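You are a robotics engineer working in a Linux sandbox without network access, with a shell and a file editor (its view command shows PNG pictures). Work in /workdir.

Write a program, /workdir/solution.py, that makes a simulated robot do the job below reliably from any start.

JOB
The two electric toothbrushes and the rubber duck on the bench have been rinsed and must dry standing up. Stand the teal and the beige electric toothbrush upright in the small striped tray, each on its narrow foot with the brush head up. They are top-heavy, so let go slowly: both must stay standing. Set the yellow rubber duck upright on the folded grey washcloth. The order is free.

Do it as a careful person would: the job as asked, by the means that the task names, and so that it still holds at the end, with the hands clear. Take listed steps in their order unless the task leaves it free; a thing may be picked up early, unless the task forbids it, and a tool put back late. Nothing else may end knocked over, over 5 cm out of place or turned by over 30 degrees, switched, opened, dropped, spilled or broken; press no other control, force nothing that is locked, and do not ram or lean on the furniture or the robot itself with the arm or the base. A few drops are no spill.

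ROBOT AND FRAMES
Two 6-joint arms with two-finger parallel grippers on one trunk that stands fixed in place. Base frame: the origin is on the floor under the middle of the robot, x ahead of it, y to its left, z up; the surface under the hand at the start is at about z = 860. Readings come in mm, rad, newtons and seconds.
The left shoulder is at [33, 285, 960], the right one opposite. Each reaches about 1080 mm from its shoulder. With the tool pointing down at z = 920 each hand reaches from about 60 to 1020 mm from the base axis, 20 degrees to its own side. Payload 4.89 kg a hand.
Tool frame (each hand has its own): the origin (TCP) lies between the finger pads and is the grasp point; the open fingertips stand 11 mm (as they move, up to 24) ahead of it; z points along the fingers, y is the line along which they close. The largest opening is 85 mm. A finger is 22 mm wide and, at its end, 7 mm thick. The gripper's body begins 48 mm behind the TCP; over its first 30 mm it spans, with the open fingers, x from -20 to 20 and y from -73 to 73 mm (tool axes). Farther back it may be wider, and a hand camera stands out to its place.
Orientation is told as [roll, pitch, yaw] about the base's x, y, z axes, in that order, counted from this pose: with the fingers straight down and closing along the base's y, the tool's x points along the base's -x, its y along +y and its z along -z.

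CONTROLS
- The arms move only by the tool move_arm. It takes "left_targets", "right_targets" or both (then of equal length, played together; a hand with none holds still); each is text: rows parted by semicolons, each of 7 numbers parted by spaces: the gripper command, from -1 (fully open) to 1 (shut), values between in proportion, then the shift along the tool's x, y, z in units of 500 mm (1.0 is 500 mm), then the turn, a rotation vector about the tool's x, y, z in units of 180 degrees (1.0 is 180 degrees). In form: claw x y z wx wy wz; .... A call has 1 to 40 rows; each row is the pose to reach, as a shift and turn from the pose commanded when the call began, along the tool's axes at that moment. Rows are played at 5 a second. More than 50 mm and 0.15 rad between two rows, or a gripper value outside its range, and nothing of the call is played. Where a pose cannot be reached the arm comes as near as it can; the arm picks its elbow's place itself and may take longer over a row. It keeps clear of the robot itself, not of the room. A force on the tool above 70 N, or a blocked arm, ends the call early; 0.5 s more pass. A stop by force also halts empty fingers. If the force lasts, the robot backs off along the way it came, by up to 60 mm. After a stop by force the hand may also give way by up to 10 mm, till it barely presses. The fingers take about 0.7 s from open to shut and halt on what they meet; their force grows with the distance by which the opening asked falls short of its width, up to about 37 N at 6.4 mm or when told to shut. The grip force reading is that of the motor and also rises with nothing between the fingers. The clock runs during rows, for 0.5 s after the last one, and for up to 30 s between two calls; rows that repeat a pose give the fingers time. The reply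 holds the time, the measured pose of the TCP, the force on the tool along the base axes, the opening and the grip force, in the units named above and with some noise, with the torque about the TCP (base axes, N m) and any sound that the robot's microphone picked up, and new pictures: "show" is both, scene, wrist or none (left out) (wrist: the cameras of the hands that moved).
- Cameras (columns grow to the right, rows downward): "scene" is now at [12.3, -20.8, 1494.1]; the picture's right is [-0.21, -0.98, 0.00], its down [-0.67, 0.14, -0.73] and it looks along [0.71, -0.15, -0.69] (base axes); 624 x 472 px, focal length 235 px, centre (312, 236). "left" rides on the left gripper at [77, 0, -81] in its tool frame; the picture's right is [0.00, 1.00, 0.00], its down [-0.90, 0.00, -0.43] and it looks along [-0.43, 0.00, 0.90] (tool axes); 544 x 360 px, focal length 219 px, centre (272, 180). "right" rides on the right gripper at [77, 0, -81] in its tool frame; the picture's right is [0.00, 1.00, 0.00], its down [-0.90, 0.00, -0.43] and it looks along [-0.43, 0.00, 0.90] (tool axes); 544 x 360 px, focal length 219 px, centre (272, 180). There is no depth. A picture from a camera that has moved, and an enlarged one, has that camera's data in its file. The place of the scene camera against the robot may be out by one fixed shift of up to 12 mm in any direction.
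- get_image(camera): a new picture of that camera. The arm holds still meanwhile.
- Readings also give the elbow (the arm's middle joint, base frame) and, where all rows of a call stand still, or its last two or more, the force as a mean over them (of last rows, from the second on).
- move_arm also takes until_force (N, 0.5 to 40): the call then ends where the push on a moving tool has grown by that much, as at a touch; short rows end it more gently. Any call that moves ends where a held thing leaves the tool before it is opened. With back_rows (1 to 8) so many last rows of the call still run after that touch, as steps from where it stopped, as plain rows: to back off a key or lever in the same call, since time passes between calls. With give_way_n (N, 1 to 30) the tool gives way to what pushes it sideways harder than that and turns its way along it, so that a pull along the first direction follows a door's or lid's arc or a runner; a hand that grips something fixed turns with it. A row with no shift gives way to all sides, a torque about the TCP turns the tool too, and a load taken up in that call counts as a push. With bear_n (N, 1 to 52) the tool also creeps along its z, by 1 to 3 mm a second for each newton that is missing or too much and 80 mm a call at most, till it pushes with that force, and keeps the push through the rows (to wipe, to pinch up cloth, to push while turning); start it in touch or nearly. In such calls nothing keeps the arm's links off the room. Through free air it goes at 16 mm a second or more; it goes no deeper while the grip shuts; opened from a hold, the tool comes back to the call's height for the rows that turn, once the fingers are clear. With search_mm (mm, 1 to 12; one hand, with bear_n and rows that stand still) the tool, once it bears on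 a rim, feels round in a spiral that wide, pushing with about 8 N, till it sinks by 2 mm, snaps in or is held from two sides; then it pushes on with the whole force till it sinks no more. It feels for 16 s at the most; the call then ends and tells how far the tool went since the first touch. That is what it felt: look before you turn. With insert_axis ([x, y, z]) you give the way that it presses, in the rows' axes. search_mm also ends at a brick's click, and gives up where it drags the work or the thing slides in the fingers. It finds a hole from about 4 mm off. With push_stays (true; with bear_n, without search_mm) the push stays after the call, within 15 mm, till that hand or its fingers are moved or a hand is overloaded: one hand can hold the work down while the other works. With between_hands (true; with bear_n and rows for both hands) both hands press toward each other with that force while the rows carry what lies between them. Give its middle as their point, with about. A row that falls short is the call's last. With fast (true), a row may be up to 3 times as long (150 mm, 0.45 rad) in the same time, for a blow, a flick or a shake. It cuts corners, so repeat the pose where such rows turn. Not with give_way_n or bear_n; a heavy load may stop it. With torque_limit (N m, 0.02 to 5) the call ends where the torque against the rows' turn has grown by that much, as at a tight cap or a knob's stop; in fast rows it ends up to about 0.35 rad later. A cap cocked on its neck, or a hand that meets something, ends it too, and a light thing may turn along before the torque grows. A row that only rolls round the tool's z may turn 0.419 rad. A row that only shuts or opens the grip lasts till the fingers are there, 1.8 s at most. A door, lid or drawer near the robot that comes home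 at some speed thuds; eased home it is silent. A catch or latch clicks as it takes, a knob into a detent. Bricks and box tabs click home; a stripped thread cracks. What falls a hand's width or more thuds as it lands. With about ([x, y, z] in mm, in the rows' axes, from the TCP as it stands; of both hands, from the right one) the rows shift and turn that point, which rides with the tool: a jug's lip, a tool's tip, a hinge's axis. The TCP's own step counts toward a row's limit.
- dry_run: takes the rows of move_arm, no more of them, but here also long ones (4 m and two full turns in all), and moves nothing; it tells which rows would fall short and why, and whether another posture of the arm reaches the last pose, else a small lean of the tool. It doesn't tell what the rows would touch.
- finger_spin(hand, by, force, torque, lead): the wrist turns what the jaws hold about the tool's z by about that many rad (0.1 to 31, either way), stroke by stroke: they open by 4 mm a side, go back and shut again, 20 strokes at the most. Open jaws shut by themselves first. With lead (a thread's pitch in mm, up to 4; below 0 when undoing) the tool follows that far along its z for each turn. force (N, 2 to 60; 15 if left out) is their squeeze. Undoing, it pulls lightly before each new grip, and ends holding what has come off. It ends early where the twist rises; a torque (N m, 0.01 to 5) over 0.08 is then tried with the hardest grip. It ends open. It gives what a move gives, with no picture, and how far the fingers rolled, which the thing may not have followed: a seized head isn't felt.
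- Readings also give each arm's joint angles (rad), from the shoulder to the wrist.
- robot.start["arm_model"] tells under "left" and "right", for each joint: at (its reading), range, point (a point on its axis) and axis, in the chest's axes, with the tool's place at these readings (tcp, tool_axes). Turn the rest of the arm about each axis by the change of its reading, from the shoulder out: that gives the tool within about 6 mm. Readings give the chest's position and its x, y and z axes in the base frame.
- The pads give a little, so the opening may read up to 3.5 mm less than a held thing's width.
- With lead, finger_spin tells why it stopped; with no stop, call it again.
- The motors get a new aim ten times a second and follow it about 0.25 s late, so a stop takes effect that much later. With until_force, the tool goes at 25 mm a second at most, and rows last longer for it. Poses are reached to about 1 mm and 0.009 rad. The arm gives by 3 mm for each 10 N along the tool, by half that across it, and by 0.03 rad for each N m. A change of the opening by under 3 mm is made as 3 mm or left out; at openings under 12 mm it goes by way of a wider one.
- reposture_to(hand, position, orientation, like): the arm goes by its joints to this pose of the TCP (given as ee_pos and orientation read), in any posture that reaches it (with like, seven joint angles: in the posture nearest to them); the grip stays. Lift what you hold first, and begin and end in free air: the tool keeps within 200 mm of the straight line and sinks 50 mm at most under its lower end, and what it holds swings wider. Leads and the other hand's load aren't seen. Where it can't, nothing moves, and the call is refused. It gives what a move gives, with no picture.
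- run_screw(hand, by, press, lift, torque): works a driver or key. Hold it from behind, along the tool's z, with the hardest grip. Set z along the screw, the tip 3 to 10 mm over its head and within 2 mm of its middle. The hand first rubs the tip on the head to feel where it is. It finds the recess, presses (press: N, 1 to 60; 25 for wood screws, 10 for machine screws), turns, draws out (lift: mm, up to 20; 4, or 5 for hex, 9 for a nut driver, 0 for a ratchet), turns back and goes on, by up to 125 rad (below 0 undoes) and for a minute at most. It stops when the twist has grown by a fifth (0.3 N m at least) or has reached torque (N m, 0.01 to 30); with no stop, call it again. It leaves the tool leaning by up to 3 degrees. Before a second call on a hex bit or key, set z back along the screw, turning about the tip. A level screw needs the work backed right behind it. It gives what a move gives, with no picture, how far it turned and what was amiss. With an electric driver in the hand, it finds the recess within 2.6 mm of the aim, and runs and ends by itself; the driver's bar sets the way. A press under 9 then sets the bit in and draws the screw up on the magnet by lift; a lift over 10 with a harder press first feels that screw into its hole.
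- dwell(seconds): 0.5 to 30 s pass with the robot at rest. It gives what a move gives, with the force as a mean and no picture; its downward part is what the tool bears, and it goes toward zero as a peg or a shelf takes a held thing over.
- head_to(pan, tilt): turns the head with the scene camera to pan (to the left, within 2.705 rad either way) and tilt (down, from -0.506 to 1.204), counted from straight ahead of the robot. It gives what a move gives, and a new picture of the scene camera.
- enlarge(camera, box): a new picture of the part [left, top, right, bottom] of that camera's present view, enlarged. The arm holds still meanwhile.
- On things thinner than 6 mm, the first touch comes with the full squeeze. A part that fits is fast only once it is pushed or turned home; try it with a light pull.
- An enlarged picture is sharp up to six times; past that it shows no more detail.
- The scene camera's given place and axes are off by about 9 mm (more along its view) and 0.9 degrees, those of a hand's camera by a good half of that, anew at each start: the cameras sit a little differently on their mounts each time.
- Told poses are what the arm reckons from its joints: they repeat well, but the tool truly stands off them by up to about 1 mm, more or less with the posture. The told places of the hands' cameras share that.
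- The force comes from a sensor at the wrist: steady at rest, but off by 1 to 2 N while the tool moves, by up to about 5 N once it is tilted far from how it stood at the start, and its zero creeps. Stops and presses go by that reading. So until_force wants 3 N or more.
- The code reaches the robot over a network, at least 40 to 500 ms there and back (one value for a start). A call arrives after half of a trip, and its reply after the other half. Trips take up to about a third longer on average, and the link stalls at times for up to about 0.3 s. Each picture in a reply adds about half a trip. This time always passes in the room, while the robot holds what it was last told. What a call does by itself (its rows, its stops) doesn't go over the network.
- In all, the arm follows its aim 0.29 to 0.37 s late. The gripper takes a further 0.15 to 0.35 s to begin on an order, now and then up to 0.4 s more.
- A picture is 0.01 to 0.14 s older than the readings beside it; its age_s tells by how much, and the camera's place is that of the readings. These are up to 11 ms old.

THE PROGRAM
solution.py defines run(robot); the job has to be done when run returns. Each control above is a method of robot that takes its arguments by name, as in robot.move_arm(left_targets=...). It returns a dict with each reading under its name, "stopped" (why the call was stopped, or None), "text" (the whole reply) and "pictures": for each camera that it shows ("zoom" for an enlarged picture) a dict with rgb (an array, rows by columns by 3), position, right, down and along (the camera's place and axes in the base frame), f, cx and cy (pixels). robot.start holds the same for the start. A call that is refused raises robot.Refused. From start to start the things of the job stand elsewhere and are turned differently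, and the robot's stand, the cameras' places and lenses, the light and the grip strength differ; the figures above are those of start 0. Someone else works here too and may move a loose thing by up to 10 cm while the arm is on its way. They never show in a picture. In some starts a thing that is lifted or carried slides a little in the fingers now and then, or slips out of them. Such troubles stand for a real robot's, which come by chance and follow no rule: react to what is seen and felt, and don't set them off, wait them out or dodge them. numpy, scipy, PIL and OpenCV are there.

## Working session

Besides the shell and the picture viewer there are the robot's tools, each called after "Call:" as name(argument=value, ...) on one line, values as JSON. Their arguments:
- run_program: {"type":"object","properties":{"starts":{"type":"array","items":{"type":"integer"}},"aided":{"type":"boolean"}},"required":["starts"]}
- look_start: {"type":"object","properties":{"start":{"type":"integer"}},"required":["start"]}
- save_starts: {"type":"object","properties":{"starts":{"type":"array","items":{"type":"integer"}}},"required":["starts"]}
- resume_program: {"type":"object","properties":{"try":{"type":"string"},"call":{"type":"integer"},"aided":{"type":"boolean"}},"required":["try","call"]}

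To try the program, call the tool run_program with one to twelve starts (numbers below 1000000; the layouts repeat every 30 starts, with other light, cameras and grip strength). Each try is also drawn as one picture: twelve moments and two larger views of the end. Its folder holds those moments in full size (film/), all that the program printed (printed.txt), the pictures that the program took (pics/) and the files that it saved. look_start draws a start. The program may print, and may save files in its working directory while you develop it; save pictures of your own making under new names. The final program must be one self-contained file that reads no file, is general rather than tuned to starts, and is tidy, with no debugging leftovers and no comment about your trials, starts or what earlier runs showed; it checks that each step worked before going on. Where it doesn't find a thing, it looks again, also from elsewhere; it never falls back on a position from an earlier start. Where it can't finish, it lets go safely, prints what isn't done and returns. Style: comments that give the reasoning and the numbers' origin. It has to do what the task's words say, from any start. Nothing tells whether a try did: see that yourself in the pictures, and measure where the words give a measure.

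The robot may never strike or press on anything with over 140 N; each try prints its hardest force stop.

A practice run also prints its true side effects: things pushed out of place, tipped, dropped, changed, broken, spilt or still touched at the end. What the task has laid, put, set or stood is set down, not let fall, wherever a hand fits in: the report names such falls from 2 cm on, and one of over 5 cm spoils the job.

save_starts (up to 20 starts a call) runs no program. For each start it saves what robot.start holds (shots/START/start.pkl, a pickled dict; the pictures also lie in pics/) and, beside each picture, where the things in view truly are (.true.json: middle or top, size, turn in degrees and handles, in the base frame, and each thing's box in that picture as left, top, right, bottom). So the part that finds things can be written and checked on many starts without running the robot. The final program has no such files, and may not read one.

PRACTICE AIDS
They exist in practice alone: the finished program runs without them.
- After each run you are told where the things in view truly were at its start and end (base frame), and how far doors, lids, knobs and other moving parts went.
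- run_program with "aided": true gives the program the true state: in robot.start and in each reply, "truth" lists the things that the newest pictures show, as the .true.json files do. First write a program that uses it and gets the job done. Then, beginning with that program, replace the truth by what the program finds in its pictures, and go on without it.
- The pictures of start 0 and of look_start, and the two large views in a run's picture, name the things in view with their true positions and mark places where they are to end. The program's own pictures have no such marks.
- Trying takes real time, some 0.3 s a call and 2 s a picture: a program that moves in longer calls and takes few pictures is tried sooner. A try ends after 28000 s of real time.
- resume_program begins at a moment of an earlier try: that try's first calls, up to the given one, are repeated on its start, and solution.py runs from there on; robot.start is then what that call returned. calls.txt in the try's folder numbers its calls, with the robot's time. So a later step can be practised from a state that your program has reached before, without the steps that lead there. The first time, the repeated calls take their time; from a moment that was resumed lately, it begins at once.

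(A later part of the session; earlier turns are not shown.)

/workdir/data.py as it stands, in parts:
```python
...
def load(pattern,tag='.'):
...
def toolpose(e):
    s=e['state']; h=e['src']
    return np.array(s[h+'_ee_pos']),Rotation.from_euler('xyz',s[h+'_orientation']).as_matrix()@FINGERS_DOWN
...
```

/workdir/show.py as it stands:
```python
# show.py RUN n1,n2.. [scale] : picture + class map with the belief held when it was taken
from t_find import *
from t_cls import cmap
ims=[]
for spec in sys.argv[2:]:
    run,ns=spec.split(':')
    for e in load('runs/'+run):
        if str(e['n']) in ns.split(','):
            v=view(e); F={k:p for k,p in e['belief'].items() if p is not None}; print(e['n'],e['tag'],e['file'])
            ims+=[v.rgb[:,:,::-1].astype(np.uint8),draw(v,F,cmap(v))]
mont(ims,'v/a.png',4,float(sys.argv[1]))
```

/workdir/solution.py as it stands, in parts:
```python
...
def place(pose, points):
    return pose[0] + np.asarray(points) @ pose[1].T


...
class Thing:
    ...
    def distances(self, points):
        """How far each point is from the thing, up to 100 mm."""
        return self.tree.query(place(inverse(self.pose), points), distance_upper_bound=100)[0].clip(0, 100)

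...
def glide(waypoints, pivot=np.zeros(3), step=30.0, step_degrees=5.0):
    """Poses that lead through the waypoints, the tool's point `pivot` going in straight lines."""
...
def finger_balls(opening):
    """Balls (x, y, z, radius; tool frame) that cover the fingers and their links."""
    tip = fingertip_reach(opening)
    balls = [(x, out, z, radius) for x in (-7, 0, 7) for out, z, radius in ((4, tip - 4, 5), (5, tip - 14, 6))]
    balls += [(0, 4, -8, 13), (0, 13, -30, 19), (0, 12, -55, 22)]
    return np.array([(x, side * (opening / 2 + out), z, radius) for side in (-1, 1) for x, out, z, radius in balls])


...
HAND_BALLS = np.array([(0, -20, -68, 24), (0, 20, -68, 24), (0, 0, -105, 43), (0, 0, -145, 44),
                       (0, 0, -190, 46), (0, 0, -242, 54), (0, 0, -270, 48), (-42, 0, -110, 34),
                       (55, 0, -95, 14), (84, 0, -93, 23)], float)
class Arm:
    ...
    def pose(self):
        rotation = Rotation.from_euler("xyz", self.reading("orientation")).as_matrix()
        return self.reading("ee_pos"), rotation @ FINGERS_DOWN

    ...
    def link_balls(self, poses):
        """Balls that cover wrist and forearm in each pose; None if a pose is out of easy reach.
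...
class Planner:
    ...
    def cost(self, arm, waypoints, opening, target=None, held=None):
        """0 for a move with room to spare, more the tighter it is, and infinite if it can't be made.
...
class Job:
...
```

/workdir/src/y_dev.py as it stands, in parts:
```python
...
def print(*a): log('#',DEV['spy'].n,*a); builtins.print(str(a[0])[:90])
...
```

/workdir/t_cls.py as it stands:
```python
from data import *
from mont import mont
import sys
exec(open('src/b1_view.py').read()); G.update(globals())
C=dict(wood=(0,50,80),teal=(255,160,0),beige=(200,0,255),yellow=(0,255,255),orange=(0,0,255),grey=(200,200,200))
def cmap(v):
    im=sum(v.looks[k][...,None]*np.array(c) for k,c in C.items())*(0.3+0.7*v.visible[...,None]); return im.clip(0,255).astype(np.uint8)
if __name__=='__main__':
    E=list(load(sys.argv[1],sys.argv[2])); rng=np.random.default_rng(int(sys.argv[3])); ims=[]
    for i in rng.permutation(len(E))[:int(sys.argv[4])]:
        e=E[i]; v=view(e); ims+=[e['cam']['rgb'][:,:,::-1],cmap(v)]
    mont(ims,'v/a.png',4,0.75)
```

```bash
cd /workdir
cut -c1-190 runs/011_start14/log.txt | head -24; echo ...; grep -A12 "DROP teal" runs/011_start18/log.txt | cut -c1-200; grep -h -E "DROP|STOP.*left the" runs/011*/log.txt | cut -c1-150
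```

```text
start duck [ 3 1 -0] -2 | beige NONE | teal [ 4 2 -0] 2.0 | tray [2 1 0] -0 | cloth [ 2 -3 0] -1 ['left', 'right']
5 B.survey 3.2s duck [ 3 1 -0] -2 | beige [ 4 1 -0] 2.0 | teal [ 4 2 -0] 2.0 | tray [2 1 0] -0 | cloth [ 2 -3 0] -1
7 J.look_down_on 0.1s duck [-1 -2 -0] -2 | beige [ 2 -4 -0] 1.5 | teal [ 6 -5 -0] 2.9 | tray [-0 -5 0] -1 | cloth [ 2 -2 0] -1 missing []
14 L.take 0.1s right cost 15 lean 90 open 85.0 opening 68.0
23 L.let_go 0.0s [560.5 -24.7 861.5] heading -59
# 23 Setback: the washcloth is out of sight.
27 B.survey 0.2s duck [ 3 -1 -0] 2 | beige [ 2 -4 -0] 1.5 | teal [ 6 -5 -0] 2.9 | tray [-0 -5 0] -1 | cloth [ 2 -2 0] -1
29 J.look_down_on 0.1s duck [-0 -1 -0] -2 | beige [ 3 -3 -0] 1.7 | teal [ 6 -4 -0] 2.9 | tray [ 0 -5 0] -1 | cloth [ 2 -2 0] -1 missing []
36 L.take 0.1s right cost 15 lean 90 open 85.0 opening 68.0
DROP duck (2, 0.5479145838568908) (array([ 609., -121.,  898.]), -31.0, 0)
# 40 Setback: staged drop duck.
44 B.survey 0.7s duck [-1 -1 -0] 4 | beige [ 3 -3 -0] 1.7 | teal [ 6 -4 -0] 2.9 | tray [ 0 -5 0] -1 | cloth [ 2 -2 0] -1
46 J.look_down_on 0.1s duck [-1 -1 -0] 0 | beige [ 2 -3 -0] 2.0 | teal [ 6 -4 -0] 2.9 | tray [ 1 -7 0] -1 | cloth [ 1 -1 0] -1 missing []
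53 L.take 0.1s right cost 14 lean 90 open 85.0 opening 67.6
   # 54 STOP stopped in row 6 (right hand): the held thing left the tool; the commanded pose is now the
# 56 Setback: stopped in row 6 (right hand): the held thing left the tool.
60 B.survey 0.5s duck [ 1 -1 -0] -3 | beige [ 2 -3 -0] 2.0 | teal [ 6 -4 -0] 2.9 | tray [ 1 -7 0] -1 | cloth [ 1 -1 0] -1
62 J.look_down_on 0.1s duck [-0 -1 -0] 8 | beige [ 5 -4 -0] 2.4 | teal [ 6 -4 -0] 2.9 | tray [ 1 -7 0] -1 | cloth [3 1 0] -1 missing []
69 L.take 0.1s right cost 14 lean 90 open 85.0 opening 67.6
78 L.let_go 0.0s [ 608.6 -243.4  861.8] heading -9
# 78 Setback: the washcloth is out of sight.
82 B.survey 0.2s duck [ 3 -1 -0] 1 | beige [ 5 -4 -0] 2.4 | teal [ 6 -4 -0] 2.9 | tray [ 1 -7 0] -1 | cloth [2 2 0] -1
84 J.look_down_on 0.1s duck [ 3 -1 -0] 1 | beige [ 5 1 -0] 1.5 | teal [ 1 2 -0] 2.4 | tray [ 1 -7 0] -1 | cloth [ 6 -2 0] 0 missing []
88 B.triangulate 0.0s beige [ 4 1 -0] 0.6 z 877
...
DROP teal (2, 0.7803463136318576) (array([560.,  16., 873.]), array([-0.9, -0.5, -0. ]), 91, True)
# 136 Setback: staged drop teal.
140 B.survey 0.7s duck [ 3 -1 -0] 0 | beige [0 0 1] 1.4 | teal [-6 1 4] 0.5 | tray [-3 4 0] -0 | cloth [0 3 0] -2
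142 J.look_down_on 0.1s duck [ 3 -1 -0] 0 | beige [-5 2 1] 1.4 | teal [-3 1 4] 0.5 | tray [-4 -0 0] 0 | cloth [0 3 0] -2 missing []
146 B.triangulate 0.0s teal [-3 -0 -0] 0.7 z 873
146 J.gauge 0.2s teal [-3 1 4] 2.3 z 876
146 P.relay 8.4s left cost 87 lean 40 open 44 [ 100. -160.    0.] -150
   # 150 STOP stopped in row 3 (left hand): the force on the tool changed by as much as was asked; the c
# 151 Setback: the fingers met something beside the teal toothbrush.
155 B.survey 0.2s duck [ 3 -1 -0] 0 | beige [-5 2 1] 1.4 | teal [1 1 4] 1.9 | tray [-4 -0 0] 0 | cloth [0 3 0] -2
157 J.look_down_on 0.1s duck [ 3 -1 -0] 0 | beige [-5 2 1] 1.4 | teal [-3 1 4] 1.9 | tray [-4 -0 0] 0 | cloth [0 3 0] -2 missing []
161 B.triangulate 0.0s teal [-3 -1 -0] 1.0 z 873
161 J.gauge 0.2s teal [-3 1 4] 2.1 z 876
DROP duck (2, 0.30124333881918475) (array([ 564., -219.,  917.]), -15.0, 24)
DROP beige (2, 0.6821490055049741) (array([604., 155., 960.]), array([0.2, 0.1, 1. ]), 16, True)
DROP teal (2, 0.8645036946065245) (array([632., 169., 894.]), array([ 0.6, -0.7,  0.2]), 77, True)
DROP duck (2, 0.2790144812002896) (array([ 596., -213.,  898.]), -92.0, 0)
DROP beige (1, 0.5024307562877509) (array([707., -53., 874.]), array([ 0.9,  0.3, -0. ]), 91, True)
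DROP teal (2, 0.4663592096233107) (array([577., 219., 935.]), array([0., 0., 1.]), 0, True)
DROP duck (2, 0.5479145838568908) (array([ 609., -121.,  898.]), -31.0, 0)
   # 54 STOP stopped in row 6 (right hand): the held thing left the tool; the commanded pose is now the
   # 120 STOP stopped in row 3 (right hand): the held thing left the tool; the commanded pose is now the
DROP beige (2, 0.7069383124659453) (array([551.,  96., 962.]), array([-0.1,  0.2,  1. ]), 13, True)
DROP teal (2, 0.7269563732032924) (array([615., 246., 935.]), array([0., 0., 1.]), 0, True)
DROP duck (2, 0.30567934360002424) (array([ 663., -321.,  919.]), -136.0, 0)
   # 56 STOP stopped in row 3 (right hand): the held thing left the tool; the commanded pose is now the
DROP beige (1, 0.6229212937743577) (array([732.,  -6., 874.]), array([ 0.9,  0.3, -0. ]), 91, True)
   # 91 STOP stopped in row 3 (left hand): the held thing left the tool; the commanded pose is now the 
   # 109 STOP stopped in row 11 (left hand): the held thing left the tool; the commanded pose is now the
DROP teal (2, 0.685183077078697) (array([715., -15., 890.]), array([-0.2, -1. ,  0.2]), 77, True)
   # 152 STOP stopped in row 26 (right hand): the held thing left the tool; the commanded pose is now th
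   # 222 STOP stopped in row 8 (right hand): the held thing left the tool; the commanded pose is now the
DROP duck (2, 0.4546032016271262) (array([ 534., -399.,  919.]), 0.0, 0)
DROP beige (2, 0.9474891171074438) (array([581.,   6., 939.]), array([0., 0., 1.]), 0, True)
DROP teal (2, 0.9806232774532087) (array([514.,   9., 898.]), array([ 0.1, -1. ,  0.3]), 75, True)
DROP duck (2, 0.33921787305978146) (array([ 537., -442.,  919.]), -5.0, 0)
DROP beige (1, 0.599629494873404) (array([690.,  69., 874.]), array([ 1. ,  0.2, -0. ]), 91, True)
DROP teal (2, 0.7803463136318576) (array([560.,  16., 873.]), array([-0.9, -0.5, -0. ]), 91, True)
```

```bash
cd /workdir && python3 show.py 0.7 011_start14:16,71 011_start18:142,148
```

```text
16 duck:deliver runs/011_start14/pics/020_right.png
71 duck:deliver runs/011_start14/pics/088_right.png
142 teal:inspect/look_down_on runs/011_start18/pics/169_left.png
148 teal:take runs/011_start18/pics/176_left.png
```

View /workdir/v/a.png

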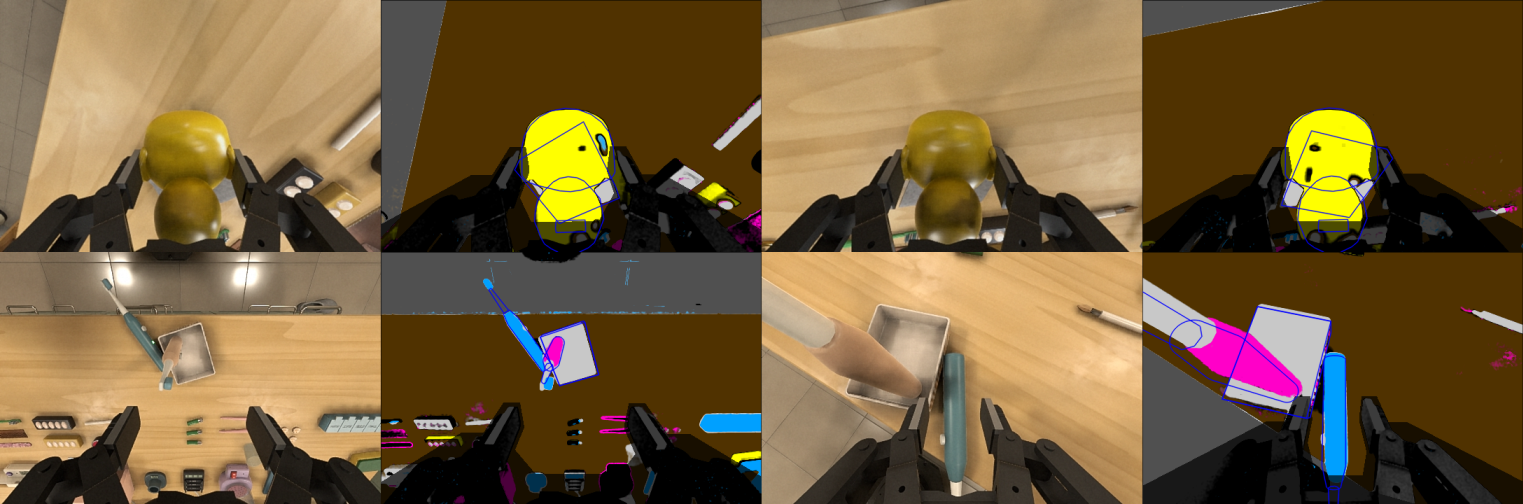

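```bash
cd /workdir && grep -E "still_there|Setback|DROP|relay|take" runs/011_start15/log.txt | cut -c1-110 | head -40; python3 - <<'EOF'
from data import *
for e in load('runs/011_start15'):
    t=e['T'].get('tray')
    if t is not None and (globals().get('last')!=(tuple(t[0]),t[1])): last=(tuple(t[0]),t[1]); print(e['n'],e['tag'],last)
EOF
```

```text
14 L.take 0.1s right cost 15 lean 90 open 85.0 opening 67.5
16 J.still_there 0.0s cloth [-3 3 0] 0 True
DROP duck (2, 0.30567934360002424) (array([ 663., -321.,  919.]), -136.0, 0)
# 20 Setback: staged drop duck.
33 L.take 0.1s right cost 14 lean 90 open 85.0 opening 67.5
35 J.still_there 0.0s cloth [-2 3 0] -1 True
37 J.still_there 0.0s cloth [-2 3 0] -1 True
49 P.relay 0.7s right cost 16 lean 0 open 60 [-60. -20.   0.] 1
# 58 Setback: stopped in row 3 (right hand): the held thing left the tool.
72 L.take 0.1s right cost 39 lean 30 open 60 opening 27.5
DROP beige (1, 0.6229212937743577) (array([732.,  -6., 874.]), array([ 0.9,  0.3, -0. ]), 91, True)
# 76 Setback: staged drop beige.
# 93 Setback: stopped in row 3 (left hand): the held thing left the tool.
108 L.take 0.1s left cost 40 lean 30 open 60 opening 27.5
# 111 Setback: stopped in row 11 (left hand): the held thing left the tool.
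128 L.take 0.1s left cost 14 lean 40 open 60 opening 27.2
130 J.still_there 0.0s tray [ 1 -1 0] -0 True
DROP teal (2, 0.685183077078697) (array([715., -15., 890.]), array([-0.2, -1. ,  0.2]), 77, True)
# 134 Setback: staged drop teal.
151 L.take 0.1s right cost 15 lean 40 open 60 opening 26.4
# 154 Setback: stopped in row 26 (right hand): the held thing left the tool.
161 P.relay 1.3s left cost 17 lean -0 open 60 [-80. 160.   0.] -6
168 L.take 0.1s left cost 17 lean -0 open 60 opening 27.2
193 L.take 0.1s left cost 14 lean 40 open 60 opening 27.2
195 J.still_there 0.0s tray [ 0 -0 0] -1 True
197 J.still_there 0.1s tray [ 1 -0 0] -0 True
221 L.take 0.1s right cost 14 lean 40 open 60 opening 26.4
# 224 Setback: stopped in row 8 (right hand): the held thing left the tool.
239 L.take 0.1s left cost 26 lean 35 open 60 opening 27.2
241 J.still_there 0.1s tray [ 1 -0 0] -0 False
243 J.still_there 0.1s tray [-1 -0 0] -2 True
245 J.still_there 0.0s tray [-1 0 0] -1 True
265 P.relay 0.0s None None None
# 265 Setback: there is no room to take the teal toothbrush.
275 P.relay 0.0s None None None
# 275 Setback: there is no room to take the teal toothbrush.
285 P.relay 0.0s None None None
# 285 Setback: there is no room to take the teal toothbrush.
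3 :step_back_and_look/survey/scene_views ((np.float64(627.0), np.float64(86.0), np.float64(875.0)), 3.0)
234 beige:take ((np.float64(597.0), np.float64(116.0), np.float64(875.0)), 12.0)
```

```bash
cd /workdir && awk '/^197 /{f=1} f' runs/011_start15/log.txt | cut -c1-175 | head -36; python3 show.py 0.7 011_start15:230,234,241,245,254,260
```

```text
197 J.still_there 0.1s tray [ 1 -0 0] -0 True
198 L.measure 0.1s teal [-1 1 1] 1.2 change 1.6
202 L.measure 0.1s teal [-1 1 0] 2.9 change 1.7
   # 203 STOP stopped in row 10 (left hand): the force on the tool changed by as much as was asked; the 
205 L.let_go 0.0s [661.9 107.6 864.9] heading -40
207 J.confirm 0.0s teal [1 0 1] 1.0
211 B.survey 0.2s duck [-2 1 -0] 3 | beige [-0 1 4] 0.7 | teal [ 4 -1 1] 1.0 | tray [ 1 -0 0] -0 | cloth [-2 3 0] -1
213 J.look_down_on 0.1s duck [-2 2 -0] 2 | beige [-5 1 4] 0.5 | teal [-4 0 1] 1.0 | tray [-6 2 0] -0 | cloth [-2 3 0] -1 missing []
214 J.gauge 0.1s beige [-5 1 4] 2.0 z 876
221 L.take 0.1s right cost 14 lean 40 open 60 opening 26.4
   # 222 STOP stopped in row 8 (right hand): the held thing left the tool; the commanded pose is now the
# 224 Setback: stopped in row 8 (right hand): the held thing left the tool.
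228 B.survey 0.9s duck [-2 2 -0] 2 | beige [-1 -4 2] 1.2 | teal [-4 0 1] 1.0 | tray [-6 2 0] -0 | cloth [-2 3 0] -1
230 J.look_down_on 0.1s duck [-2 2 -0] 1 | beige [-5 1 2] 1.0 | teal [-4 -1 1] 1.0 | tray [-6 2 0] -0 | cloth [-2 3 0] -1 missing []
231 J.gauge 0.1s beige [-4 0 2] 2.5 z 876
   # 233 heard: thud
239 L.take 0.1s left cost 26 lean 35 open 60 opening 27.2
241 J.still_there 0.1s tray [ 1 -0 0] -0 False
243 J.still_there 0.1s tray [-1 -0 0] -2 True
245 J.still_there 0.0s tray [-1 0 0] -1 True
246 L.measure 0.1s beige [-1 2 1] 2.4 change 0.5
250 L.measure 0.1s beige [ 1 -0 1] 1.1 change 3.1
   # 251 STOP stopped in row 11 (left hand): the force on the tool changed by as much as was asked; the 
253 L.let_go 0.0s [625.5 143.2 865.4] heading -40
255 J.confirm 0.0s beige [ 2 -0 1] 1.3
259 B.survey 0.7s duck [-2 2 -0] 1 | beige [ 2 -0 1] 1.6 | teal [ 32 -2 -14] 11.2 | tray [-1 0 0] -1 | cloth [-2 3 0] -1
261 J.look_down_on 0.4s duck [-2 2 -0] 1 | beige [-1 3 1] 1.5 | teal [ -2 -4 -14] 11.2 | tray [ 1 -1 0] -0 | cloth [-2 3 0] -1 missing []
265 B.triangulate 0.0s teal [ 3 -3 -3] 6.9 z 888
265 J.gauge 0.2s teal [ 3 -3 -3] 6.9 z 888
265 P.relay 0.0s None None None
# 265 Setback: there is no room to take the teal toothbrush.
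269 B.survey 0.2s duck [-2 2 -0] 1 | beige [-1 3 1] 1.6 | teal [15 -1 -3] 6.0 | tray [ 1 -1 0] -0 | cloth [-2 3 0] -1
271 J.look_down_on 0.6s duck [-2 2 -0] 1 | beige [-1 3 1] 1.4 | teal [ 2 -2 -3] 6.1 | tray [ 1 -1 0] -0 | cloth [-2 3 0] -1 missing ['tray']
275 B.triangulate 0.1s teal [ 2 -1 1] 1.8 z 892
275 J.gauge 0.2s teal [ 2 -1 1] 1.8 z 892
275 P.relay 0.0s None None None
230 beige:inspect/look_down_on runs/011_start15/pics/261_right.png
234 beige:take runs/011_start15/pics/265_left.png
241 beige:deliver runs/011_start15/pics/273_left.png
245 beige:deliver runs/011_start15/pics/277_left.png
```

View /workdir/v/a.png

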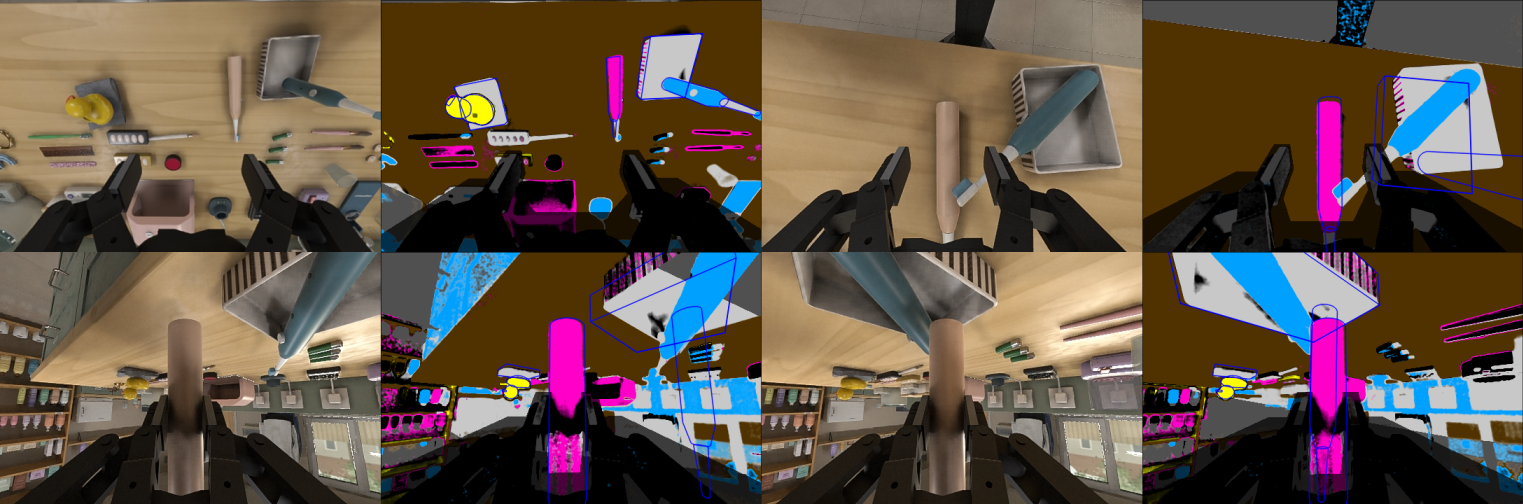

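```bash
cd /workdir && sed -n 230,236p runs/011_start15/calls.txt | cut -c1-300; ls runs/011_start15 runs/011_start15/film; cat > t_route.py <<'EOF'
import pickle,sys
exec(open('solution.py').read().split('# ======================= DEV')[0])
import data
np.set_printoptions(precision=0,suppress=True,linewidth=160)
class R: Refused=KeyError
r=R(); r.start=pickle.load(open('shots/15/start.pkl','rb')); job=Job(r); B=job.bench
e=[e for e in data.load('runs/011_start15') if e['n']==234][0]
for k,t in zip(('duck','beige','teal','tray','cloth'),B.things): t.pose=e['belief'][k]
arm=job.arms[0]; arm.aim=arm.rest; arm.asked_opening=60; goal=data.toolpose(e); P=job.planner
print(goal[0],e['state']['left_orientation'],e['state']['left_joint angles'],e['state']['left_elbow'],B.brushes[1].pose[0],e['T']['teal'])
route=P.route(arm,goal); print([w[0] for w in route],P.cost(arm,[arm.aim,*route],60))
for p in glide([arm.aim,*route],step=45):
    L=arm.link_balls([p]); hb=np.concatenate([HAND_BALLS,finger_balls(60)])
    print(p[0],(B.brushes[1].distances(place(p,hb[:,:3]))-hb[:,3]).min().round(),(B.brushes[1].distances(L[:,:3])-L[:,3]).min().round())
EOF
python3 t_route.py
```

```text
230 375.4 s get_image
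231 375.7 s enlarge
232 379.3 s move_arm
233 383.4 s move_arm
234 383.5 s get_image
235 384.8 s move_arm
236 387.3 s move_arm
runs/011_start15:
calls.txt
film
film.png
log.pkl
log.txt
pics
printed.txt
solution.py

runs/011_start15/film:
00_0s.png
01_32s.png
02_54s.png
03_87s.png
04_120s.png
05_153s.png
06_204s.png
07_244s.png
08_319s.png
09_411s.png
10_432s.png
11_454s.png
[671. -19. 955.] [0.005, 0.585, 0.143] [0.358, 1.042, 0.0, 0.442, 0.956, 1.307, 0.429] [400.9, 284.0, 1173.9] [656. 109. 865.] (array([595.,  93., 896.]), array([ 1., -1.,  0.]), 76, True)
[array([ 466.,  328., 1150.]), array([671., -19., 955.])] 370.9173017159712
[ 353.  521. 1150.] 46.0 44.0
[ 375.  483. 1150.] 46.0 44.0
[ 398.  444. 1150.] 46.0 44.0
[ 421.  405. 1150.] 46.0 44.0
[ 444.  367. 1150.] 46.0 44.0
[ 466.  328. 1150.] 46.0 44.0
[ 487.  293. 1131.] 46.0 44.0
[ 507.  259. 1111.] 46.0 44.0
[ 528.  224. 1092.] 46.0 44.0
[ 548.  189. 1072.] 46.0 44.0
[ 569.  154. 1053.] 40.0 44.0
[ 589.  120. 1033.] 4.0 44.0
[ 610.   85. 1014.] -19.0 44.0
[630.  50. 994.] -17.0 44.0
[651.  15. 975.] 15.0 44.0
[671. -19. 955.] 46.0 44.0
```

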